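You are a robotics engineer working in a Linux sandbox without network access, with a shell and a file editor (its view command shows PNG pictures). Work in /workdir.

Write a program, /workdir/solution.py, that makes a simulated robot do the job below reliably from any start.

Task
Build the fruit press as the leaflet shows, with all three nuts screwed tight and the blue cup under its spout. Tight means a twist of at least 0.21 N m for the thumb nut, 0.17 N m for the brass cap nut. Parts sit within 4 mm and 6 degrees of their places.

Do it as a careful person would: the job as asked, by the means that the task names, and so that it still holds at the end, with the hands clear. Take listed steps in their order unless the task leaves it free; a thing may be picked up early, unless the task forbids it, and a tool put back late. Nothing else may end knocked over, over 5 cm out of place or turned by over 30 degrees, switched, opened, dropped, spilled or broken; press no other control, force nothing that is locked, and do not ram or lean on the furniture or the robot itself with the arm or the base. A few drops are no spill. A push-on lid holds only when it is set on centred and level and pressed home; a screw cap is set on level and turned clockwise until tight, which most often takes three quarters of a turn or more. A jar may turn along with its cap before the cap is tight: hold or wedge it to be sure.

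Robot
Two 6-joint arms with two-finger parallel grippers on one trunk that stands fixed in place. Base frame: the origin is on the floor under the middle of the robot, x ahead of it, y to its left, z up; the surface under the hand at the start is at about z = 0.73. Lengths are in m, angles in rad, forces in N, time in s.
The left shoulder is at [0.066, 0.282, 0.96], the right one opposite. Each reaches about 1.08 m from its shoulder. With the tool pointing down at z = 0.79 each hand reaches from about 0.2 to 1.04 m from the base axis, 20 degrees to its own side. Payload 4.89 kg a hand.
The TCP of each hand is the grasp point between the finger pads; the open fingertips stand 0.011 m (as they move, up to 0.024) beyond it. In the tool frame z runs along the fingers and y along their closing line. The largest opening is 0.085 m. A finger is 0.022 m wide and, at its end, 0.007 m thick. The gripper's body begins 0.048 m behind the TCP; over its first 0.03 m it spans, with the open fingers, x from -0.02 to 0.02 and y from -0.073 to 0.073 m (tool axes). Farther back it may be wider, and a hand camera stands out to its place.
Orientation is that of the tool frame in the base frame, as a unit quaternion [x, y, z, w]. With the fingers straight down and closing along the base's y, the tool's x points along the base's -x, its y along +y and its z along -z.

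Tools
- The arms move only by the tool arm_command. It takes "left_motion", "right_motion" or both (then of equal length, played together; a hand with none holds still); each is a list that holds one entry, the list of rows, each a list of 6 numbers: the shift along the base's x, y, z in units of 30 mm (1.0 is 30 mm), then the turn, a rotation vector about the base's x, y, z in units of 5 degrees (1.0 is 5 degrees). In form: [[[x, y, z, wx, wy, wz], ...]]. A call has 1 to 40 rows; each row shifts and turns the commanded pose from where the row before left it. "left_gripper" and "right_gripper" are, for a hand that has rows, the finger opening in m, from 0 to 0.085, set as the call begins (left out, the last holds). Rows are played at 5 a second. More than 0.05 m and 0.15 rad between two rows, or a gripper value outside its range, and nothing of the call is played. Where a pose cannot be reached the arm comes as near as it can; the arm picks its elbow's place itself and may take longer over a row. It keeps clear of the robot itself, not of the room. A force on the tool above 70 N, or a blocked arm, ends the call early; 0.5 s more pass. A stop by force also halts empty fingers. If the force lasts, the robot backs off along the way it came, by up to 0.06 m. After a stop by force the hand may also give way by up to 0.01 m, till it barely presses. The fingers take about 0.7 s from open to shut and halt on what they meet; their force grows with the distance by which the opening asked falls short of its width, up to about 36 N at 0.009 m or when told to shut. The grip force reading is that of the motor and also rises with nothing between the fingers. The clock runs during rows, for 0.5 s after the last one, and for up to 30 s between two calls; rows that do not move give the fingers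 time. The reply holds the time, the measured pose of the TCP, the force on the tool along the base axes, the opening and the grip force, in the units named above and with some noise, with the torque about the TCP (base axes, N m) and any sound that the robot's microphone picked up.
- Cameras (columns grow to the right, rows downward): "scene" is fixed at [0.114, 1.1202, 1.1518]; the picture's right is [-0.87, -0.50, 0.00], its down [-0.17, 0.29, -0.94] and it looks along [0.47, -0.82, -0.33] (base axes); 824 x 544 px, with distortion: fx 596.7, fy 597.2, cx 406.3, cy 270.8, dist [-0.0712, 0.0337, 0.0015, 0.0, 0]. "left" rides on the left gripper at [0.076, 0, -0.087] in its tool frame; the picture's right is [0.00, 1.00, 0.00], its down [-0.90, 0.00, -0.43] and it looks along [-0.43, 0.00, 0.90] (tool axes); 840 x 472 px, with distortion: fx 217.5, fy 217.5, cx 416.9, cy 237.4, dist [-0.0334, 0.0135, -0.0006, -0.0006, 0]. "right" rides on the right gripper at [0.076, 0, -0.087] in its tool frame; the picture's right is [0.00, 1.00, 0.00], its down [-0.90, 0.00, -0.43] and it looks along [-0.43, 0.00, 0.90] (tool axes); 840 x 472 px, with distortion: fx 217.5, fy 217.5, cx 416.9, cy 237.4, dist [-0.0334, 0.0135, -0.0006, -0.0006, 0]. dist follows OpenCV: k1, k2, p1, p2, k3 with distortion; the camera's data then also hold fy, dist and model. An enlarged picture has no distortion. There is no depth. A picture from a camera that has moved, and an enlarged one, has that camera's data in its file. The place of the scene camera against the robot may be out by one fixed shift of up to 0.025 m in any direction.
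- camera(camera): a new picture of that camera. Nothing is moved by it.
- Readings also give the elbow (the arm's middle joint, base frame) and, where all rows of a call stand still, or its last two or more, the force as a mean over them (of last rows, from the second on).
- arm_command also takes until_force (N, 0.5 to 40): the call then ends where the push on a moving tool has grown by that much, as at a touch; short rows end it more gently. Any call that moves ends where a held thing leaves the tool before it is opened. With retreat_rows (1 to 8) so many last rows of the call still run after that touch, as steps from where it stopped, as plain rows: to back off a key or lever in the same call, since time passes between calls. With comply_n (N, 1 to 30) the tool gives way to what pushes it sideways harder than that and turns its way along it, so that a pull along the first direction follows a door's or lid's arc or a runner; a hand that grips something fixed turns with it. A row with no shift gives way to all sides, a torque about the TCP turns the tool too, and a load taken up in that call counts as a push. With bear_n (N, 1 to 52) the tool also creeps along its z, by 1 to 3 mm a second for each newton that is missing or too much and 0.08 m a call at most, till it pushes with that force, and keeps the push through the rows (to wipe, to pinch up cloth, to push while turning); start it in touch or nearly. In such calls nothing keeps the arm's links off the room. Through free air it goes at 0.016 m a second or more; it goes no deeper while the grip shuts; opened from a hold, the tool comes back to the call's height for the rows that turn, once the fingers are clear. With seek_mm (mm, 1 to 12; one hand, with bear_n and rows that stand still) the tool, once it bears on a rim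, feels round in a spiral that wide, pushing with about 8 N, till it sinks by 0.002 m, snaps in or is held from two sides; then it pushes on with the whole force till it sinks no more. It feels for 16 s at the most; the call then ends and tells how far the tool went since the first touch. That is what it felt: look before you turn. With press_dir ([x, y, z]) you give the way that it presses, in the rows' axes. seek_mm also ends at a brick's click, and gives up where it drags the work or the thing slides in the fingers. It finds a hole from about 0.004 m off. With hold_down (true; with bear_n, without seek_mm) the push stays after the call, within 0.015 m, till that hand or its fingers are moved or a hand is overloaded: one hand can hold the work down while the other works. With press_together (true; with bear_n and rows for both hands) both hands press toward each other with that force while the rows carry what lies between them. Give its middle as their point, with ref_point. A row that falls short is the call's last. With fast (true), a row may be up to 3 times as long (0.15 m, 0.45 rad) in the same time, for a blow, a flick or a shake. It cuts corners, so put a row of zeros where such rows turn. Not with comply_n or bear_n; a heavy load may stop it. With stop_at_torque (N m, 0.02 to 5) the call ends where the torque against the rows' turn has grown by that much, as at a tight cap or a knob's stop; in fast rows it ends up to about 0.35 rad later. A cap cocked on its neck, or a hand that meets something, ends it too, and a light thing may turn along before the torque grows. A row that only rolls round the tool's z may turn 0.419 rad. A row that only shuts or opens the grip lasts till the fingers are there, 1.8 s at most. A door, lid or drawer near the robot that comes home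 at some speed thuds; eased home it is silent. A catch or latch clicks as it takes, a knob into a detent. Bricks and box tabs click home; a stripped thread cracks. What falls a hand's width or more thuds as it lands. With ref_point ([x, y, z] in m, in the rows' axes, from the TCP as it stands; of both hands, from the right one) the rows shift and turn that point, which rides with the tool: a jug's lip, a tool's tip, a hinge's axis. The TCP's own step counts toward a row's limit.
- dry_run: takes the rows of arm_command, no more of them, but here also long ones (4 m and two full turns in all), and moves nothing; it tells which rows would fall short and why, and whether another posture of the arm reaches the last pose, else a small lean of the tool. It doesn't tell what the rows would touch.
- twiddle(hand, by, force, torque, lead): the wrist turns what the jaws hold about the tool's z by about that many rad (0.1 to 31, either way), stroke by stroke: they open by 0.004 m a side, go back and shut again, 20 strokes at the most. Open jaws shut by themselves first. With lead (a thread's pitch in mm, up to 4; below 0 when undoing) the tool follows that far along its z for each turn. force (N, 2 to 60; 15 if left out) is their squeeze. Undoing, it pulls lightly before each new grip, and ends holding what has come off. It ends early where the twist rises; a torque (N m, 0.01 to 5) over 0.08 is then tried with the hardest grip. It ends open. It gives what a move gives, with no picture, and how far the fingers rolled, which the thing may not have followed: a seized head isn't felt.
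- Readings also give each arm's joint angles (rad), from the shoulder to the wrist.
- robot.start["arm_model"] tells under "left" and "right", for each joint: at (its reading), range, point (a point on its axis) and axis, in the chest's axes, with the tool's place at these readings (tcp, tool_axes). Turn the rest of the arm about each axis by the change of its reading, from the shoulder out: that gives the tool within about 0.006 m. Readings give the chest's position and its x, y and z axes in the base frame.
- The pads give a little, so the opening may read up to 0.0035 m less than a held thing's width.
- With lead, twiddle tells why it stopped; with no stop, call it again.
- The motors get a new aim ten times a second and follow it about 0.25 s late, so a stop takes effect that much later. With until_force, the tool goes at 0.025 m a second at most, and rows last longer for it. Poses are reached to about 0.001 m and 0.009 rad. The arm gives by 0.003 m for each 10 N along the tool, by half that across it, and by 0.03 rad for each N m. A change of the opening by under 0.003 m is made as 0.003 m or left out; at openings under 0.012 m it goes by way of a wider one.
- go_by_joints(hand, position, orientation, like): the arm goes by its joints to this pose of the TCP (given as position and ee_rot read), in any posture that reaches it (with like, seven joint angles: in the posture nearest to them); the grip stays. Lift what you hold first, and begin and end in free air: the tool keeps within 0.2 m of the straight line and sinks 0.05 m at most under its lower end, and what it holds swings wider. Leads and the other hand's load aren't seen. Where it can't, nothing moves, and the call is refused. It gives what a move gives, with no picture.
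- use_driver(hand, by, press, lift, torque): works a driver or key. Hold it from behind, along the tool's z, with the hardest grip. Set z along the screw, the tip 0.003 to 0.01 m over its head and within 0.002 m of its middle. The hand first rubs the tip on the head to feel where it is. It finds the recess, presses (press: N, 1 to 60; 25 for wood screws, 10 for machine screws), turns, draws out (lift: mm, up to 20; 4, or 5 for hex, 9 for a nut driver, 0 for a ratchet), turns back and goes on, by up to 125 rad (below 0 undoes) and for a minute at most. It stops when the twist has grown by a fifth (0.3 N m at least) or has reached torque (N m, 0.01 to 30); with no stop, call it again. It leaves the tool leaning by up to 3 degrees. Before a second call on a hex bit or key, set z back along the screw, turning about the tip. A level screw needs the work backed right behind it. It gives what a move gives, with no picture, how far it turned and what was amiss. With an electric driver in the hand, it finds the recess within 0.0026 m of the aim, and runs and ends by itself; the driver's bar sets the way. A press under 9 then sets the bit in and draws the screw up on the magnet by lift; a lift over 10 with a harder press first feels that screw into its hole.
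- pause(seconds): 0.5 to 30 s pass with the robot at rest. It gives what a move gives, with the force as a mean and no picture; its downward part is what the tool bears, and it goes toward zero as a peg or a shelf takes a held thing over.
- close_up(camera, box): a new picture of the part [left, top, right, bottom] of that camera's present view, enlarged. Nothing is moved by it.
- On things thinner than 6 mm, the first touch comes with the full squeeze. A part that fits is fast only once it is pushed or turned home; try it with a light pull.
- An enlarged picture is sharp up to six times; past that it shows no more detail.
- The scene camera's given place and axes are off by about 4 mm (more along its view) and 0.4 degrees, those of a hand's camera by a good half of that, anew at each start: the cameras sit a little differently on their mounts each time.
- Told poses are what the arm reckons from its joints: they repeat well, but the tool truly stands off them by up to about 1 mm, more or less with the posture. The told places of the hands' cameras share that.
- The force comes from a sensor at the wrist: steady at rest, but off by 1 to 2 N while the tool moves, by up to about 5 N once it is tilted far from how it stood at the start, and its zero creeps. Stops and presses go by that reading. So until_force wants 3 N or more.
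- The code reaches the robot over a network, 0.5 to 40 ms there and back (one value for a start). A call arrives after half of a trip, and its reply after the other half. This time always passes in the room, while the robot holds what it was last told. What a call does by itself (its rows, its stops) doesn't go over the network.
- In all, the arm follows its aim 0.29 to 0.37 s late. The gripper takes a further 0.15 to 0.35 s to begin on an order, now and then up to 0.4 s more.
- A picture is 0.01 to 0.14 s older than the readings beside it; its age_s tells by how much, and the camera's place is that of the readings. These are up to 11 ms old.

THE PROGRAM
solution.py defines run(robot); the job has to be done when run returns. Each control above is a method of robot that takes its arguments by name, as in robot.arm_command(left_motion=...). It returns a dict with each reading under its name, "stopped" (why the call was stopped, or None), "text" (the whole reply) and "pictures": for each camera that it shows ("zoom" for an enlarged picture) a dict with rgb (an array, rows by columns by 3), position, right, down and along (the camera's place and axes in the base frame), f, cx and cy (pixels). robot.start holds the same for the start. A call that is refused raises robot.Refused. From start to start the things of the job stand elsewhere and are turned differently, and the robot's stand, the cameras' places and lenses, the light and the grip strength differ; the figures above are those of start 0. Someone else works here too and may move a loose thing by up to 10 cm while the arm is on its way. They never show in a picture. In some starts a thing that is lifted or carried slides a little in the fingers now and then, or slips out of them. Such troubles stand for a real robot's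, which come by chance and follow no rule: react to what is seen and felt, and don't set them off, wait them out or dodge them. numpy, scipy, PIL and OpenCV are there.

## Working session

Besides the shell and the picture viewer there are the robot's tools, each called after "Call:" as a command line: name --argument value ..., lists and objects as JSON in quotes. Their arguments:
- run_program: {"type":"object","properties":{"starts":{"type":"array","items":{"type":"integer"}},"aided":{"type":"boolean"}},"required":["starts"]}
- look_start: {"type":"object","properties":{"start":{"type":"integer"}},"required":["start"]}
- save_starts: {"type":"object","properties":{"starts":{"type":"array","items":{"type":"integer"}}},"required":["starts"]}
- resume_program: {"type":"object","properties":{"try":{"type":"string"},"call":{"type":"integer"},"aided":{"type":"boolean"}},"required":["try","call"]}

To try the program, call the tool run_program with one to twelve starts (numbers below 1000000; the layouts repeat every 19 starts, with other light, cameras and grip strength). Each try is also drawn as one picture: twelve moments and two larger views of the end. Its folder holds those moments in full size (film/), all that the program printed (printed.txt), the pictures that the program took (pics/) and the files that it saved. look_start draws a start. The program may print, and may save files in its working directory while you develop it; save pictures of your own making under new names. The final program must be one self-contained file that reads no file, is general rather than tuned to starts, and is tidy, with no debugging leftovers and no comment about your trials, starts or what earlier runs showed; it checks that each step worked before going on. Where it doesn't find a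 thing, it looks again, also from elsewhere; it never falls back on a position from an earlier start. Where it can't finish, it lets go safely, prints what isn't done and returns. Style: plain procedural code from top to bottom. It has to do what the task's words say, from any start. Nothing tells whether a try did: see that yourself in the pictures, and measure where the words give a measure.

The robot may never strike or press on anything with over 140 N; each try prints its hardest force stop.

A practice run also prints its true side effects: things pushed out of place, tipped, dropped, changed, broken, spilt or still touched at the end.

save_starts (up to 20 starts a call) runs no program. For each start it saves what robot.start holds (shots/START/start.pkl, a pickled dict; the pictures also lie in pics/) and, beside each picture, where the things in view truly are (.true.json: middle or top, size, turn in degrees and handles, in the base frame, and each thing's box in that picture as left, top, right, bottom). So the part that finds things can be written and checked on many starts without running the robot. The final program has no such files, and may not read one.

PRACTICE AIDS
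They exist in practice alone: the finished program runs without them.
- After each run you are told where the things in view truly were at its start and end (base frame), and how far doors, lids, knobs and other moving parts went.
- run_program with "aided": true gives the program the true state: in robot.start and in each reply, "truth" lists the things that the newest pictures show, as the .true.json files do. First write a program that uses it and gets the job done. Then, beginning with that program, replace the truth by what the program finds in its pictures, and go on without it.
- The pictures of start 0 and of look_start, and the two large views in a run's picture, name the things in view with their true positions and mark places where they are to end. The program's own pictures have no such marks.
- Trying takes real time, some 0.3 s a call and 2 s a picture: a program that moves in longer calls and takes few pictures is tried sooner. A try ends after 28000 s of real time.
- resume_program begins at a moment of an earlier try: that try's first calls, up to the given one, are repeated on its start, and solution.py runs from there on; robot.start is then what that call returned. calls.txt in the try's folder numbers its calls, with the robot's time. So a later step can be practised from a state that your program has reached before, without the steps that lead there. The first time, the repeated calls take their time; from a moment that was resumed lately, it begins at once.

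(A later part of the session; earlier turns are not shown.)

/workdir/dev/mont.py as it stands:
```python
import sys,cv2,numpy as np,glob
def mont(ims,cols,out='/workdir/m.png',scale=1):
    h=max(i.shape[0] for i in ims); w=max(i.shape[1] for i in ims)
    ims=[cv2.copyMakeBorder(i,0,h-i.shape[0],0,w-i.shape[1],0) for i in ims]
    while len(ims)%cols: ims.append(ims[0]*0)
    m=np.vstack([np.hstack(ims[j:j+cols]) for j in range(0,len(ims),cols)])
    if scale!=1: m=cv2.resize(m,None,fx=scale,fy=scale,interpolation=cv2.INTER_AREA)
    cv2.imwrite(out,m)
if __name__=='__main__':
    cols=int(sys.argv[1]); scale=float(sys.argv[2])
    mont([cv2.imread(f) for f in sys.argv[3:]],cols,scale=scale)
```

Call:
run_program --starts '[19,20,21,22,23,24,25,28]'

```text
start 19: the program ran to its end; ended at 736 s after 346 calls; force stops 0; side effects: none; picture: runs/027_start19/film.png
truly, at the start (base frame, m): fruit press stand middle [0.53, 0.254, 0.846], turned -170.0 degrees; tasting cup middle [0.414, 0.433, 0.762], turned -89.0 degrees; juice pan middle [0.608, 0.619, 0.746], turned -89.0 degrees; basket floor middle [0.437, 0.636, 0.745], turned -89.0 degrees; wooden stave middle [0.444, 0.071, 0.779], turned -99.0 degrees; wooden stave middle [0.435, 0.016, 0.779], turned -99.0 degrees; wooden stave middle [0.425, -0.04, 0.779], turned -99.0 degrees; wooden stave middle [0.416, -0.095, 0.779], turned -99.0 degrees; wooden stave middle [0.407, -0.15, 0.779], turned -99.0 degrees; wooden stave middle [0.513, 0.059, 0.779], turned -99.0 degrees; wooden stave middle [0.504, 0.004, 0.779], turned -99.0 degrees; wooden stave middle [0.494, -0.051, 0.779], turned -99.0 degrees; wooden stave middle [0.485, -0.106, 0.779], turned -99.0 degrees; wooden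 stave middle [0.476, -0.162, 0.779], turned -99.0 degrees; basket hoop middle [0.513, 0.462, 0.745], turned -89.0 degrees; press plunger middle [0.655, 0.457, 0.78], turned -89.0 degrees
truly, at the end (base frame, m): fruit press stand middle [0.532, 0.241, 0.846], turned -170.0 degrees; tasting cup middle [0.414, 0.433, 0.762], turned -89.0 degrees; juice pan middle [0.608, 0.619, 0.746], turned -89.0 degrees; basket floor middle [0.437, 0.636, 0.745], turned -89.0 degrees; wooden stave middle [0.444, 0.071, 0.779], turned -99.0 degrees; wooden stave middle [0.435, 0.016, 0.779], turned -99.0 degrees; wooden stave middle [0.425, -0.04, 0.779], turned -99.0 degrees; wooden stave middle [0.416, -0.095, 0.779], turned -99.0 degrees; wooden stave middle [0.407, -0.15, 0.779], turned -99.0 degrees; wooden stave middle [0.513, 0.059, 0.779], turned -99.0 degrees; wooden stave middle [0.504, 0.004, 0.779], turned -99.0 degrees; wooden stave middle [0.494, -0.051, 0.779], turned -99.0 degrees; wooden stave middle [0.485, -0.106, 0.779], turned -99.0 degrees; wooden stave middle [0.476, -0.162, 0.779], turned -99.0 degrees; basket hoop middle [0.513, 0.462, 0.745], turned -89.0 degrees; press plunger middle [0.655, 0.457, 0.78], turned -89.0 degrees
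Setback: the cup's place could not be cleared.
Setback: the cup's place could not be cleared.
Setback: the cup's place could not be cleared.
Setback: the cup's place could not be cleared.
Setback: the cup's place could not be cleared.
Setback: the cup's place could not be cleared.

start 20: the program ran to its end; ended at 905 s after 613 calls; force stops 0; side effects: none; picture: runs/027_start20/film.png
truly, at the start (base frame, m): fruit press stand middle [0.671, 0.154, 0.846], turned -92.0 degrees; tasting cup middle [0.515, 0.35, 0.762], turned -90.0 degrees; juice pan middle [0.712, 0.533, 0.746], turned -90.0 degrees; basket floor middle [0.542, 0.553, 0.745], turned -90.0 degrees; wooden stave middle [0.521, -0.053, 0.779], turned -94.0 degrees; wooden stave middle [0.518, -0.109, 0.779], turned -94.0 degrees; wooden stave middle [0.514, -0.165, 0.779], turned -94.0 degrees; wooden stave middle [0.51, -0.22, 0.779], turned -94.0 degrees; wooden stave middle [0.507, -0.276, 0.779], turned -94.0 degrees; wooden stave middle [0.591, -0.057, 0.779], turned -94.0 degrees; wooden stave middle [0.588, -0.113, 0.779], turned -94.0 degrees; wooden stave middle [0.584, -0.169, 0.779], turned -94.0 degrees; wooden stave middle [0.58, -0.225, 0.779], turned -94.0 degrees; wooden stave middle [0.577, -0.281, 0.779], turned -94.0 degrees; basket hoop middle [0.615, 0.377, 0.745], turned -90.0 degrees; press plunger middle [0.757, 0.37, 0.78], turned -90.0 degrees
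truly, at the end (base frame, m): fruit press stand middle [0.671, 0.154, 0.846], turned -92.0 degrees; tasting cup middle [0.547, 0.159, 0.757], turned -107.0 degrees; juice pan middle [0.65, 0.154, 0.811], turned -93.0 degrees; basket floor middle [0.672, 0.154, 0.814], turned 158.0 degrees; wooden stave middle [0.722, 0.15, 0.853], turned -94.0 degrees; wooden stave middle [0.671, 0.467, 0.739], turned 68.0 degrees; wooden stave middle [0.77, 0.159, 0.734], turned -169.0 degrees; wooden stave middle [0.659, 0.202, 0.853], turned 15.0 degrees; wooden stave middle [0.634, 0.186, 0.853], turned 50.0 degrees; wooden stave middle [0.714, 0.18, 0.853], turned -57.0 degrees; wooden stave middle [0.69, 0.2, 0.853], turned -21.0 degrees; wooden stave middle [0.62, 0.291, 0.741], turned 25.0 degrees; wooden stave middle [0.63, 0.126, 0.853], turned -58.0 degrees; wooden stave middle [0.622, 0.157, 0.853], turned -94.0 degrees; basket hoop middle [0.672, 0.152, 0.891], turned 158.0 degrees; press plunger middle [0.672, 0.152, 0.87], turned -108.0 degrees
Setback: the hoop does not go down to its place.
Setback: the hoop is not where it should be.
Setback: the hoop does not go down to its place.
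Setback: the hoop has not come to rest in its place.
Setback: the hoop does not go down to its place.
Setback: there is no free spot for the crossbar.
Setback: there is no free spot for the crossbar.
Setback: there is no free spot for the crossbar.
Setback: there is no free spot for the crossbar.
Setback: there is no free spot for the crossbar.
Setback: there is no free spot for the crossbar.

start 21: the program ran to its end; ended at 904 s after 317 calls; force stops 0; side effects: none; picture: runs/027_start21/film.png
truly, at the start (base frame, m): fruit press stand middle [0.669, 0.248, 0.846], turned 19.0 degrees; tasting cup middle [0.513, 0.47, 0.762], turned -86.0 degrees; juice pan middle [0.697, 0.667, 0.746], turned -86.0 degrees; basket floor middle [0.526, 0.675, 0.745], turned -86.0 degrees; wooden stave middle [0.52, 0.047, 0.779], turned -90.0 degrees; wooden stave middle [0.52, -0.009, 0.779], turned -90.0 degrees; wooden stave middle [0.52, -0.065, 0.779], turned -90.0 degrees; wooden stave middle [0.52, -0.121, 0.779], turned -90.0 degrees; wooden stave middle [0.52, -0.177, 0.779], turned -90.0 degrees; wooden stave middle [0.59, 0.047, 0.779], turned -90.0 degrees; wooden stave middle [0.59, -0.009, 0.779], turned -90.0 degrees; wooden stave middle [0.59, -0.065, 0.779], turned -90.0 degrees; wooden stave middle [0.59, -0.121, 0.779], turned -90.0 degrees; wooden stave middle [0.59, -0.177, 0.779], turned -90.0 degrees; basket hoop middle [0.611, 0.504, 0.745], turned -86.0 degrees; press plunger middle [0.753, 0.507, 0.78], turned -86.0 degrees
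truly, at the end (base frame, m): fruit press stand middle [0.671, 0.252, 0.846], turned 21.0 degrees; tasting cup middle [0.709, 0.13, 0.757], turned 169.0 degrees; juice pan middle [0.687, 0.243, 0.818], turned 11.0 degrees; basket floor middle [0.526, 0.675, 0.745], turned -86.0 degrees; wooden stave middle [0.52, 0.047, 0.779], turned -90.0 degrees; wooden stave middle [0.52, -0.009, 0.779], turned -90.0 degrees; wooden stave middle [0.52, -0.065, 0.779], turned -90.0 degrees; wooden stave middle [0.52, -0.121, 0.779], turned -90.0 degrees; wooden stave middle [0.52, -0.177, 0.779], turned -90.0 degrees; wooden stave middle [0.59, 0.047, 0.779], turned -90.0 degrees; wooden stave middle [0.59, -0.009, 0.779], turned -90.0 degrees; wooden stave middle [0.59, -0.065, 0.779], turned -90.0 degrees; wooden stave middle [0.59, -0.121, 0.779], turned -90.0 degrees; wooden stave middle [0.59, -0.177, 0.779], turned -90.0 degrees; basket hoop middle [0.611, 0.504, 0.745], turned -86.0 degrees; press plunger middle [0.753, 0.507, 0.78], turned -86.0 degrees
Setback: the pan has not come to rest in its place.
Setback: the pan is not in the fingers any more.
Setback: the pan is nowhere to be seen.
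Setback: the pan is nowhere to be seen.
Setback: the pan is nowhere to be seen.
Setback: the pan is nowhere to be seen.

start 22: the program ran to its end; ended at 291 s after 99 calls; force stops 0; side effects: none; picture: runs/027_start22/film.png
truly, at the start (base frame, m): fruit press stand middle [0.455, 0.154, 0.846], turned 165.0 degrees; tasting cup middle [0.347, 0.357, 0.762], turned -93.0 degrees; juice pan middle [0.554, 0.528, 0.746], turned -93.0 degrees; basket floor middle [0.386, 0.558, 0.745], turned -93.0 degrees; wooden stave middle [0.364, -0.073, 0.779], turned -86.0 degrees; wooden stave middle [0.368, -0.129, 0.779], turned -86.0 degrees; wooden stave middle [0.372, -0.185, 0.779], turned -86.0 degrees; wooden stave middle [0.376, -0.241, 0.779], turned -86.0 degrees; wooden stave middle [0.38, -0.297, 0.779], turned -86.0 degrees; wooden stave middle [0.433, -0.068, 0.779], turned -86.0 degrees; wooden stave middle [0.437, -0.124, 0.779], turned -86.0 degrees; wooden stave middle [0.442, -0.18, 0.779], turned -86.0 degrees; wooden stave middle [0.446, -0.236, 0.779], turned -86.0 degrees; wooden stave middle [0.45, -0.292, 0.779], turned -86.0 degrees; basket hoop middle [0.448, 0.378, 0.745], turned -93.0 degrees; press plunger middle [0.59, 0.362, 0.78], turned -93.0 degrees
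truly, at the end (base frame, m): fruit press stand middle [0.455, 0.154, 0.846], turned 165.0 degrees; tasting cup middle [0.347, 0.357, 0.762], turned -93.0 degrees; juice pan middle [0.554, 0.528, 0.746], turned -93.0 degrees; basket floor middle [0.386, 0.558, 0.745], turned -93.0 degrees; wooden stave middle [0.364, -0.073, 0.779], turned -86.0 degrees; wooden stave middle [0.368, -0.129, 0.779], turned -86.0 degrees; wooden stave middle [0.372, -0.185, 0.779], turned -86.0 degrees; wooden stave middle [0.376, -0.241, 0.779], turned -86.0 degrees; wooden stave middle [0.38, -0.297, 0.779], turned -86.0 degrees; wooden stave middle [0.433, -0.068, 0.779], turned -86.0 degrees; wooden stave middle [0.437, -0.124, 0.779], turned -86.0 degrees; wooden stave middle [0.442, -0.18, 0.779], turned -86.0 degrees; wooden stave middle [0.446, -0.236, 0.779], turned -86.0 degrees; wooden stave middle [0.45, -0.292, 0.779], turned -86.0 degrees; basket hoop middle [0.448, 0.378, 0.745], turned -93.0 degrees; press plunger middle [0.59, 0.362, 0.78], turned -93.0 degrees
Setback: the right arm was held up on its way.
Setback: the right arm was held up on its way.
Setback: the right arm was held up on its way.
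Setback: the right arm was held up on its way.
Setback: the right arm was held up on its way.
Setback: the right arm was held up on its way.

start 23: the program ran to its end; ended at 259 s after 115 calls; force stops 1, the hardest at 70 N; side effects: none; picture: runs/027_start23/film.png
truly, at the start (base frame, m): fruit press stand middle [0.55, 0.244, 0.846], turned -91.0 degrees; tasting cup middle [0.399, 0.499, 0.762], turned 143.0 degrees; juice pan middle [0.612, 0.633, 0.746], turned -90.0 degrees; basket floor middle [0.442, 0.653, 0.745], turned -90.0 degrees; wooden stave middle [0.42, 0.047, 0.779], turned -90.0 degrees; wooden stave middle [0.42, -0.009, 0.779], turned -90.0 degrees; wooden stave middle [0.42, -0.065, 0.779], turned -90.0 degrees; wooden stave middle [0.42, -0.121, 0.779], turned -90.0 degrees; wooden stave middle [0.42, -0.177, 0.779], turned -90.0 degrees; wooden stave middle [0.49, 0.047, 0.779], turned -90.0 degrees; wooden stave middle [0.49, -0.009, 0.779], turned -90.0 degrees; wooden stave middle [0.49, -0.065, 0.779], turned -90.0 degrees; wooden stave middle [0.49, -0.121, 0.779], turned -90.0 degrees; wooden stave middle [0.49, -0.177, 0.779], turned -90.0 degrees; basket hoop middle [0.515, 0.477, 0.745], turned -90.0 degrees; press plunger middle [0.655, 0.49, 0.78], turned -2.0 degrees
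truly, at the end (base frame, m): fruit press stand middle [0.55, 0.244, 0.846], turned -91.0 degrees; tasting cup middle [0.425, 0.247, 0.757], turned 112.0 degrees; juice pan middle [0.559, 0.555, 0.761], turned -111.0 degrees; basket floor middle [0.441, 0.655, 0.745], turned -90.0 degrees; wooden stave middle [0.42, 0.047, 0.779], turned -90.0 degrees; wooden stave middle [0.42, -0.009, 0.779], turned -90.0 degrees; wooden stave middle [0.42, -0.065, 0.779], turned -90.0 degrees; wooden stave middle [0.42, -0.121, 0.779], turned -90.0 degrees; wooden stave middle [0.42, -0.177, 0.779], turned -90.0 degrees; wooden stave middle [0.49, 0.047, 0.779], turned -90.0 degrees; wooden stave middle [0.49, -0.009, 0.779], turned -90.0 degrees; wooden stave middle [0.49, -0.065, 0.779], turned -90.0 degrees; wooden stave middle [0.49, -0.121, 0.779], turned -90.0 degrees; wooden stave middle [0.49, -0.177, 0.779], turned -90.0 degrees; basket hoop middle [0.515, 0.477, 0.745], turned -90.0 degrees; press plunger middle [0.667, 0.494, 0.78], turned -2.0 degrees
Setback: the pan is not in the fingers any more.
Setback: the pan is not where it should be.
Setback: the pan is not where it should be.
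Setback: the pan is not where it should be.
Setback: the pan is not where it should be.
Setback: the pan is not where it should be.

start 24: the program ran to its end; ended at 1881 s after 748 calls; force stops 0; side effects: none; picture: runs/027_start24/film.png
truly, at the start (base frame, m): fruit press stand middle [0.615, 0.25, 0.846], turned -90.0 degrees; tasting cup middle [0.449, 0.484, 0.762], turned -106.0 degrees; juice pan middle [0.645, 0.664, 0.746], turned -85.0 degrees; basket floor middle [0.474, 0.671, 0.745], turned -85.0 degrees; wooden stave middle [0.471, 0.043, 0.779], turned -93.0 degrees; wooden stave middle [0.469, -0.013, 0.779], turned -93.0 degrees; wooden stave middle [0.466, -0.069, 0.779], turned -93.0 degrees; wooden stave middle [0.463, -0.125, 0.779], turned -93.0 degrees; wooden stave middle [0.461, -0.181, 0.779], turned -93.0 degrees; wooden stave middle [0.541, 0.039, 0.779], turned -93.0 degrees; wooden stave middle [0.538, -0.017, 0.779], turned -93.0 degrees; wooden stave middle [0.536, -0.072, 0.779], turned -93.0 degrees; wooden stave middle [0.533, -0.128, 0.779], turned -93.0 degrees; wooden stave middle [0.531, -0.184, 0.779], turned -93.0 degrees; basket hoop middle [0.561, 0.501, 0.745], turned -85.0 degrees; press plunger middle [0.699, 0.494, 0.78], turned 31.0 degrees
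truly, at the end (base frame, m): fruit press stand middle [0.615, 0.25, 0.846], turned -90.0 degrees; tasting cup middle [0.49, 0.25, 0.757], turned -136.0 degrees; juice pan middle [0.595, 0.25, 0.811], turned -90.0 degrees; basket floor middle [0.615, 0.251, 0.814], turned 162.0 degrees; wooden stave middle [0.665, 0.251, 0.853], turned -90.0 degrees; wooden stave middle [0.653, 0.219, 0.854], turned 54.0 degrees; wooden stave middle [0.63, 0.203, 0.853], turned 18.0 degrees; wooden stave middle [0.6, 0.298, 0.853], turned 18.0 degrees; wooden stave middle [0.575, 0.28, 0.853], turned 54.0 degrees; wooden stave middle [0.656, 0.28, 0.853], turned -54.0 degrees; wooden stave middle [0.63, 0.298, 0.853], turned -18.0 degrees; wooden stave middle [0.6, 0.204, 0.853], turned -18.0 degrees; wooden stave middle [0.576, 0.222, 0.853], turned -54.0 degrees; wooden stave middle [0.566, 0.251, 0.853], turned -90.0 degrees; basket hoop middle [0.618, 0.252, 0.892], turned -169.0 degrees; press plunger middle [0.615, 0.25, 0.87], turned 12.0 degrees
Setback: the floor is not where it should be.
Setback: the hoop is not in the fingers any more.
Setback: the cap nut cannot be taken again.
Setback: the cap nut is not in the fingers any more.
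Setback: the cap nut is nowhere to be seen.
Setback: the cap nut is nowhere to be seen.
Setback: the cap nut is nowhere to be seen.
Setback: the cap nut is nowhere to be seen.

start 25: the program ran to its end; ended at 237 s after 124 calls; force stops 0; side effects: none; picture: runs/027_start25/film.png
truly, at the start (base frame, m): fruit press stand middle [0.615, 0.2, 0.846], turned -90.0 degrees; tasting cup middle [0.447, 0.489, 0.762], turned 84.0 degrees; juice pan middle [0.662, 0.583, 0.746], turned -90.0 degrees; basket floor middle [0.492, 0.603, 0.745], turned -90.0 degrees; wooden stave middle [0.471, -0.031, 0.779], turned -93.0 degrees; wooden stave middle [0.468, -0.087, 0.779], turned -93.0 degrees; wooden stave middle [0.465, -0.143, 0.779], turned -93.0 degrees; wooden stave middle [0.462, -0.199, 0.779], turned -93.0 degrees; wooden stave middle [0.459, -0.255, 0.779], turned -93.0 degrees; wooden stave middle [0.541, -0.035, 0.779], turned -93.0 degrees; wooden stave middle [0.538, -0.091, 0.779], turned -93.0 degrees; wooden stave middle [0.535, -0.147, 0.779], turned -93.0 degrees; wooden stave middle [0.532, -0.203, 0.779], turned -93.0 degrees; wooden stave middle [0.528, -0.259, 0.779], turned -93.0 degrees; basket hoop middle [0.565, 0.427, 0.745], turned -90.0 degrees; press plunger middle [0.707, 0.42, 0.78], turned -90.0 degrees
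truly, at the end (base frame, m): fruit press stand middle [0.615, 0.2, 0.846], turned -90.0 degrees; tasting cup middle [0.49, 0.2, 0.757], turned 54.0 degrees; juice pan middle [0.632, 0.188, 0.817], turned 54.0 degrees; basket floor middle [0.492, 0.603, 0.745], turned -90.0 degrees; wooden stave middle [0.471, -0.031, 0.779], turned -93.0 degrees; wooden stave middle [0.468, -0.087, 0.779], turned -93.0 degrees; wooden stave middle [0.465, -0.143, 0.779], turned -93.0 degrees; wooden stave middle [0.462, -0.199, 0.779], turned -93.0 degrees; wooden stave middle [0.459, -0.255, 0.779], turned -93.0 degrees; wooden stave middle [0.541, -0.035, 0.779], turned -93.0 degrees; wooden stave middle [0.538, -0.091, 0.779], turned -93.0 degrees; wooden stave middle [0.535, -0.147, 0.779], turned -93.0 degrees; wooden stave middle [0.532, -0.203, 0.779], turned -93.0 degrees; wooden stave middle [0.528, -0.259, 0.779], turned -93.0 degrees; basket hoop middle [0.565, 0.427, 0.745], turned -90.0 degrees; press plunger middle [0.707, 0.42, 0.78], turned -90.0 degrees
Setback: the fingers did not get round the pan.
Setback: the fingers did not get round the pan.
Setback: the fingers did not get round the pan.
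Setback: the fingers did not get round the pan.
Setback: the fingers did not get round the pan.
Setback: the fingers did not get round the pan.

start 28: the program ran to its end; ended at 900 s after 332 calls; force stops 0; side effects: none; picture: runs/027_start28/film.png
truly, at the start (base frame, m): fruit press stand middle [0.504, 0.317, 0.846], turned 166.0 degrees; tasting cup middle [0.349, 0.565, 0.762], turned 172.0 degrees; juice pan middle [0.562, 0.683, 0.746], turned -90.0 degrees; basket floor middle [0.392, 0.703, 0.745], turned -90.0 degrees; wooden stave middle [0.369, 0.099, 0.779], turned -92.0 degrees; wooden stave middle [0.367, 0.043, 0.779], turned -92.0 degrees; wooden stave middle [0.365, -0.013, 0.779], turned -92.0 degrees; wooden stave middle [0.362, -0.069, 0.779], turned -92.0 degrees; wooden stave middle [0.36, -0.125, 0.779], turned -92.0 degrees; wooden stave middle [0.439, 0.096, 0.779], turned -92.0 degrees; wooden stave middle [0.437, 0.04, 0.779], turned -92.0 degrees; wooden stave middle [0.435, -0.016, 0.779], turned -92.0 degrees; wooden stave middle [0.432, -0.072, 0.779], turned -92.0 degrees; wooden stave middle [0.43, -0.128, 0.779], turned -92.0 degrees; basket hoop middle [0.465, 0.527, 0.745], turned -90.0 degrees; press plunger middle [0.607, 0.52, 0.78], turned -90.0 degrees
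truly, at the end (base frame, m): fruit press stand middle [0.502, 0.307, 0.846], turned 166.0 degrees; tasting cup middle [0.533, 0.428, 0.757], turned -160.0 degrees; juice pan middle [0.494, 0.253, 0.821], turned -48.0 degrees; basket floor middle [0.392, 0.703, 0.745], turned -90.0 degrees; wooden stave middle [0.369, 0.099, 0.779], turned -92.0 degrees; wooden stave middle [0.367, 0.043, 0.779], turned -92.0 degrees; wooden stave middle [0.365, -0.013, 0.779], turned -92.0 degrees; wooden stave middle [0.362, -0.069, 0.779], turned -92.0 degrees; wooden stave middle [0.36, -0.125, 0.779], turned -92.0 degrees; wooden stave middle [0.439, 0.096, 0.779], turned -92.0 degrees; wooden stave middle [0.437, 0.04, 0.779], turned -92.0 degrees; wooden stave middle [0.435, -0.016, 0.779], turned -92.0 degrees; wooden stave middle [0.432, -0.072, 0.779], turned -92.0 degrees; wooden stave middle [0.43, -0.128, 0.779], turned -92.0 degrees; basket hoop middle [0.465, 0.527, 0.745], turned -90.0 degrees; press plunger middle [0.607, 0.52, 0.78], turned -90.0 degrees
Setback: the cup's place could not be cleared.
Setback: the fingers did not get round the pan.
Setback: the pan is not in the fingers any more.
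Setback: the pan is nowhere to be seen.
Setback: the pan is nowhere to be seen.
Setback: the pan is nowhere to be seen.
Setback: the pan is nowhere to be seen.
```

```bash
cd /workdir; cat > dev/lg.sh <<'EOF'
#!/bin/bash
# lg.sh RUNGLOB [from-regex [lines [filter]]]
d=$(ls -d /workdir/runs/$1* | tail -1)
sed -e 's/stopped in row \([0-9]*\) ([a-z]* hand): /@\1 /' -e "s/{'\(left\|right\)_gripper': \([0-9.]*\)}/g\2/" -e "s/{'until_force': \([0-9]*\)}/u\1/" -e 's/^ *//' -e 's/, /,/g' -e 's/ arm / /' $d/log.txt | grep -E "${4:-.}" | grep -E -m1 -A${3:-40} "${2:-.}" | cut -c1-${W:-170}
EOF
sort -k4 -n dev/mem.txt | tail -1; tail -1 dev/mem.txt; for s in 21 23 25 28; do echo "--- $s"; dev/lg.sh 027_start$s "== pan" 22; done
```

```text
14:25:12 Mem: 3984 1145 2688 13 372 2839 17 3.30 1.18 0.43 4/166 4989
15:16:14 Mem: 3984 335 3562 13 312 3648 1 0.04 0.01 0.05 1/126 5925
--- 21
== pan left call 61 rolls -2.56 -0.36
#62 148s l n=23 g0.016 [0.7252,0.6653,0.8532] F [0.0,-1.1,-0.2] w 0.016 0.0 
#64 150s l n=7 g0.016 [0.7856,0.6301,0.8034] F [0.2,0.0,0.2] w 0.016 0.0 
measured pan [-1.2 0.3 -0.0 | -0.1 -0.1 -1.7] 0.62 z 4.99
levelled [-1.2 0.3 -0.1 | 0.0 0.0 -1.7] 0.61
#66 152s l n=2  [0.7826,0.6289,0.7866] F [-0.9,-0.2,0.3] w 0.016 0.0 
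#67 154s l n=8 u4 [0.7826,0.6286,0.7643] F [0.6,-0.6,0.4] w 0.016 0.0 
at grip [0.0 0.1 -0.2 | -0.2 -0.1 -0.1]
#68 156s l n=2 g0.0 [0.7825,0.6286,0.7642] F [0.0,-1.0,1.0] w 0.0055 25.8 
#69 158s l n=5  [0.7829,0.6282,0.7936] F [-0.1,-0.8,-3.6] w 0.0061 26.8 
#70 164s l n=27  [0.6927,0.3204,0.8646] F [0.6,-0.8,-3.3] w 0.0061 26.5 
hold [-0.1 1.0 -0.3 | 0.0 -0.9 -0.8] 0.38 [-0.3 1.7 -2.5 | 1.9 -0.5 -0.6] 0.64
support stand [3.2 -1.9 0.0 | 0.0 0.0 -1.7] 0.34
#74 166s l n=2  [0.6975,0.3188,0.8519] F [0.1,-0.5,-3.8] w 0.0061 26.3 
#75 167s l n=2  [0.6969,0.3172,0.8438] F [-0.6,-0.5,-2.6] w 0.0061 25.5 
#76 169s l n=9 u10 [0.6969,0.3176,0.8323] F [-0.3,-0.1,-1.2] w 0.0055 26.0 @7 TOUCH
down [-0.5 0.5 3.1 | -0.8 -0.0 -0.1]
#77 170s l n=2 g0.016 [0.698,0.3167,0.8329] F [-0.3,-1.5,2.4] w 0.0163 0.0 
#78 172s l n=5  [0.6974,0.3173,0.8708] F [-0.1,-1.4,0.4] w 0.016 0.1 
#80 174s l n=7 g0.016 [0.7193,0.3834,0.9182] F [-0.1,-0.6,0.6] w 0.016 0.1 
measured pan [-0.6 0.9 4.5 | -2.7 -0.4 -0.3] 0.42 z 74.47
misfit pan 2.05
#82 177s l n=7 g0.016 [0.6978,0.3201,0.8748] F [-0.2,0.5,-0.8] w 0.016 0.1 
--- 23
== pan left call 61 rolls 1.64 2.18
#62 138s l n=25 g0.016 [0.6379,0.6359,0.8542] F [0.2,-0.1,0.2] w 0.0156 0.1 
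#64 140s l n=7 g0.016 [0.6942,0.6781,0.8034] F [0.5,-0.3,-0.2] w 0.0156 0.1 
measured pan [-0.8 0.3 -0.2 | 0.3 0.1 -1.6] 0.6 z 4.76
levelled [-0.8 0.3 -0.2 | 0.0 0.0 -1.5] 0.59
#66 142s l n=2  [0.6939,0.6766,0.7863] F [0.5,-0.6,0.1] w 0.0156 0.1 
#67 144s l n=8 u4 [0.6936,0.6765,0.7642] F [0.7,0.1,0.1] w 0.0156 0.1 
at grip [-0.7 -0.2 -0.4 | -0.3 -0.3 -0.2]
#68 146s l n=2 g0.0 [0.6936,0.6765,0.7641] F [0.4,-0.2,0.1] w 0.0056 26.8 
#69 147s l n=5  [0.6941,0.6767,0.7947] F [0.6,0.0,-3.3] w 0.0056 26.8 
#70 150s l n=26  [0.656,0.4986,1.0151] F [0.8,0.3,-0.4] w 0.0 22.6 @12 the held thing left the tool
SETBACK the pan is not in the fingers any more call 70
#71 154s l n=15  [0.6237,0.4884,1.0604] F [0.8,0.1,0.0] w 0.0 23.2 
#72 156s l n=2 g0.085 [0.6237,0.4884,1.0605] F [0.6,-0.3,-0.3] w 0.0852 0.0 
#74 162s l n=12 g0.085 [0.5955,0.5399,1.0607] F [1.2,-0.5,-0.3] w 0.0852 0.1 
found again pan [584.26 545.1  735.29]
== pan left call 75 rolls 1.38 2.18
#76 170s l n=20 g0.016 [0.5888,0.5459,0.854] F [0.5,0.0,0.4] w 0.016 0.0 
#78 172s l n=7 g0.016 [0.6563,0.5649,0.8039] F [0.6,-0.4,0.0] w 0.016 0.1 
measured pan [-6.4 1.2 7.4 | -5.9 -3.1 -1.7] 0.22 z 12.39
SETBACK the pan is not where it should be call 79
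#80 176s l n=13  [0.6056,0.5848,1.0601] F [0.9,0.0,0.3] w 0.016 0.0 
#81 178s l n=2 g0.085 [0.6056,0.5848,1.06] F [0.6,-0.2,0.1] w 0.0852 0.1 
--- 25
== pan left call 65 rolls -0.69 2.26
#66 150s l n=15 g0.016 [0.6803,0.5777,0.8526] F [-0.4,-0.5,0.1] w 0.0161 0.2 
#68 152s l n=7 g0.016 [0.659,0.5108,0.8028] F [-0.4,-0.1,-0.2] w 0.0161 0.0 
measured pan [-0.4 0.0 -0.2 | -0.1 -0.1 -0.1] 0.48 z 4.78
levelled [-0.4 0.0 -0.2 | 0.0 0.0 -0.0] 0.48
#70 154s l n=2  [0.6591,0.5107,0.7857] F [-0.5,-0.1,-0.2] w 0.0161 0.0 
#71 156s l n=8 u4 [0.6589,0.5107,0.7637] F [-0.2,0.0,0.1] w 0.0161 0.0 
at grip [0.0 -0.5 0.1 | 0.1 -0.0 -0.1]
#72 158s l n=2 g0.0 [0.659,0.5106,0.7638] F [-0.1,-0.3,0.0] w 0.006 29.2 
#73 159s l n=5  [0.6593,0.5108,0.7933] F [-0.6,0.3,-3.3] w 0.006 29.5 
#74 166s l n=31  [0.6763,0.2445,0.8644] F [-0.4,-0.1,-3.0] w 0.006 29.0 
hold [1.0 0.3 -1.5 | 1.0 -1.3 0.5] 0.43 [0.9 0.1 -2.2 | 0.5 -1.4 0.6] 0.47
support stand [0.2 -0.1 0.0 | 0.0 0.0 0.1] 0.53
#78 168s l n=2  [0.6758,0.2441,0.8511] F [-0.4,-0.2,-3.7] w 0.006 29.7 
#79 169s l n=2  [0.675,0.2451,0.8428] F [-0.3,-0.3,-3.6] w 0.006 29.2 
#80 171s l n=9 u10 [0.6759,0.2453,0.8338] F [-0.4,0.2,-2.9] w 0.006 29.1 @6 TOUCH
down [0.6 0.5 5.4 | -0.2 -0.1 -0.2]
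#81 172s l n=2 g0.016 [0.6752,0.2449,0.8339] F [-0.7,-0.2,-0.1] w 0.0161 0.0 
#82 174s l n=5  [0.6749,0.2447,0.8724] F [-0.7,-0.4,-0.4] w 0.0161 0.1 
#84 176s l n=7 g0.016 [0.6185,0.2044,0.9245] F [0.1,-0.1,0.1] w 0.0161 0.2 
measured pan [0.2 -0.3 4.7 | -2.0 -2.6 -0.0] 0.5 z 74.71
misfit pan 1.83
#86 186s l n=40 g0.016 [0.6759,0.1575,0.8811] F [-0.7,-0.1,0.5] w 0.0161 0.1 
--- 28
== pan left call 146 rolls -0.95 0.49
#147 320s l n=18 g0.016 [0.5825,0.6776,0.853] F [-0.7,-1.1,-0.1] w 0.0161 0.0 
#149 322s l n=7 g0.016 [0.5594,0.6113,0.8028] F [-0.2,-0.5,0.2] w 0.0161 0.0 
measured pan [-0.5 0.1 -0.2 | 0.1 -0.3 0.8] 0.47 z 4.79
levelled [-0.6 0.1 -0.1 | 0.0 0.0 0.7] 0.46
#151 324s l n=2  [0.5598,0.6115,0.7866] F [-0.6,-0.6,0.6] w 0.0161 0.0 
#152 326s l n=8 u4 [0.5596,0.6115,0.7645] F [0.1,-0.4,0.4] w 0.0161 0.0 
at grip [-0.3 0.0 -0.0 | -0.4 -0.1 0.0]
#153 328s l n=2 g0.0 [0.5596,0.6115,0.7646] F [0.2,-0.2,0.8] w 0.006 27.9 
#154 330s l n=5  [0.5598,0.6112,0.7941] F [-0.7,-0.3,-3.7] w 0.006 27.7 
#155 335s l n=22  [0.5306,0.2369,0.8653] F [-0.6,-0.4,-3.2] w 0.006 28.6 
hold [-0.7 -0.9 -2.0 | -1.5 -0.2 0.6] 0.49 [-0.6 -0.9 -1.9 | -1.5 -0.2 0.5] 0.49
support stand [-0.4 -0.1 0.0 | 0.0 0.0 -0.0] 0.51
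#159 337s l n=2  [0.5304,0.2371,0.8524] F [-0.5,-0.4,-2.8] w 0.006 28.5 
#160 338s l n=2  [0.5295,0.2378,0.8442] F [-0.5,-0.7,-3.2] w 0.006 28.5 
#161 340s l n=9 u10 [0.5299,0.2375,0.8344] F [0.1,0.0,-2.0] w 0.006 28.2 @6 TOUCH
down [0.2 0.3 4.6 | -0.1 -0.1 0.1]
#162 341s l n=2 g0.016 [0.5299,0.2375,0.8345] F [-0.2,-0.3,0.5] w 0.0161 0.2 
#163 343s l n=5  [0.5297,0.2377,0.8726] F [-0.5,-0.5,-0.6] w 0.0161 0.0 
#165 345s l n=7 g0.016 [0.5038,0.3024,0.925] F [-0.2,-0.6,-0.1] w 0.0161 0.1 
measured pan [-0.5 0.5 4.5 | -2.1 2.4 0.2] 0.49 z 74.55
misfit pan 1.77
#167 351s l n=20 g0.016 [0.4448,0.261,0.8821] F [-0.4,0.1,-0.1] w 0.0161 0.1 
```

```bash
cd /workdir; W=130 dev/lg.sh 027_start25 "misfit pan" 22;  W=130 dev/lg.sh 027_start21 "misfit pan" 16; ls runs/027_start25/ov | head -20; python dev/mont.py 2 0.9 runs/027_start25/ov/008[0-9]_mpan_*.jpg runs/027_start28/ov/016[0-9]_mpan_*.jpg runs/027_start21/ov/008[0-9]_mpan_[01].jpg
```

```text
misfit pan 1.83
#86 186s l n=40 g0.016 [0.6759,0.1575,0.8811] F [-0.7,-0.1,0.5] w 0.0161 0.1 
#87 187s l n=2  [0.6749,0.1569,0.8644] F [-0.3,0.0,0.5] w 0.0161 0.1 
#88 189s l n=8 u4 [0.6747,0.1576,0.8489] F [-1.2,0.1,0.7] w 0.0161 0.0 @7 TOUCH
at grip [0.5 0.6 6.1 | 0.2 0.0 -0.1]
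#89 190s l n=3  [0.6747,0.1575,0.8818] F [-0.8,0.0,-0.1] w 0.0161 0.0 
SETBACK the fingers did not get round the pan call 89
== pan left call 89 rolls -2.01 -2.0
#90 192s l n=7 g0.016 [0.7313,0.1162,0.9303] F [-0.3,0.1,0.0] w 0.0161 0.0 
#92 194s l n=7 g0.016 [0.6743,0.1572,0.8765] F [-1.0,0.1,0.2] w 0.0161 0.0 
measured pan [0.4 0.2 -0.1 | -0.2 -0.1 -0.0] 0.51 z 74.57
#94 196s l n=2  [0.6745,0.1572,0.8648] F [-0.5,0.0,0.7] w 0.0161 0.1 
#95 198s l n=8 u4 [0.6747,0.1574,0.8488] F [-0.7,0.0,1.4] w 0.0161 0.0 @7 TOUCH
at grip [0.2 0.1 5.8 | 0.1 -0.2 -0.1]
#96 199s l n=3  [0.6743,0.1574,0.8819] F [-0.6,-0.3,-0.6] w 0.0161 0.2 
SETBACK the fingers did not get round the pan call 96
== pan left call 96 rolls -2.01 -2.0
#97 202s l n=7 g0.016 [0.7311,0.1162,0.9312] F [-0.6,0.2,0.3] w 0.0161 0.1 
#99 204s l n=7 g0.016 [0.6747,0.1576,0.8763] F [-0.3,-0.5,0.2] w 0.0161 0.1 
measured pan [-0.2 -0.2 0.2 | 0.0 0.0 0.0] 0.49 z 74.78
#101 206s l n=2  [0.6738,0.1566,0.8652] F [-0.7,-0.3,0.3] w 0.0161 0.1 
#102 207s l n=8 u4 [0.6744,0.1568,0.849] F [-0.9,0.3,0.8] w 0.0161 0.1 @7 TOUCH
at grip [0.1 -0.4 5.8 | 0.1 -0.2 -0.1]
misfit pan 2.05
#82 177s l n=7 g0.016 [0.6978,0.3201,0.8748] F [-0.2,0.5,-0.8] w 0.016 0.1 
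#83 179s l n=2  [0.6973,0.3193,0.8576] F [0.1,-0.7,-0.2] w 0.016 0.1 
#84 181s l n=8 u4 [0.6971,0.3192,0.8361] F [0.5,-0.4,0.6] w 0.016 0.0 
at grip [-0.2 -0.5 0.3 | -0.0 0.0 0.0]
#85 182s l n=2 g0.0 [0.6971,0.3196,0.8362] F [0.2,1.8,1.7] w 0.0055 25.9 
#86 184s l n=2  [0.6973,0.3197,0.8384] F [-0.2,1.0,-1.5] w 0.0055 26.7 
#87 185s l n=2  [0.698,0.3188,0.8391] F [0.6,4.4,0.2] w 0.0055 26.3 
#88 186s l n=6 u10 [0.6978,0.3188,0.8358] F [-0.1,1.7,0.7] w 0.0061 26.3 @5 TOUCH
down [0.2 1.5 0.8 | -0.6 0.1 -0.7]
#89 188s l n=2 g0.016 [0.6979,0.3184,0.836] F [-0.5,-0.8,0.7] w 0.016 0.2 
#90 189s l n=5  [0.6977,0.3185,0.8751] F [-0.1,-0.6,-0.1] w 0.016 0.0 
#92 192s l n=7 g0.016 [0.7202,0.3854,0.9249] F [0.3,-1.0,0.7] w 0.016 0.1 
measured pan [-0.8 2.1 4.9 | -3.5 -1.3 -1.2] 0.67 z 74.86
misfit pan 2.56
#94 195s l n=7 g0.016 [0.6982,0.3209,0.8745] F [0.4,-1.0,0.6] w 0.016 0.1 
#95 196s l n=2  [0.6983,0.3209,0.8574] F [-0.1,-0.7,0.3] w 0.016 0.0 
0047_room_0.jpg
0051_mcup_0.jpg
0051_mcup_1.jpg
0057_holdcup_0.jpg
0065_mcup_0.jpg
0065_mcup_1.jpg
0069_mpan_0.jpg
0069_mpan_1.jpg
0075_holdpan_0.jpg
0077_setpan_0.jpg
0077_setpan_1.jpg
0085_mpan_0.jpg
0085_mpan_1.jpg
0093_mpan_0.jpg
0093_mpan_1.jpg
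0100_mpan_0.jpg
0100_mpan_1.jpg
0107_mpan_0.jpg
0107_mpan_1.jpg
0114_mpan_0.jpg
```

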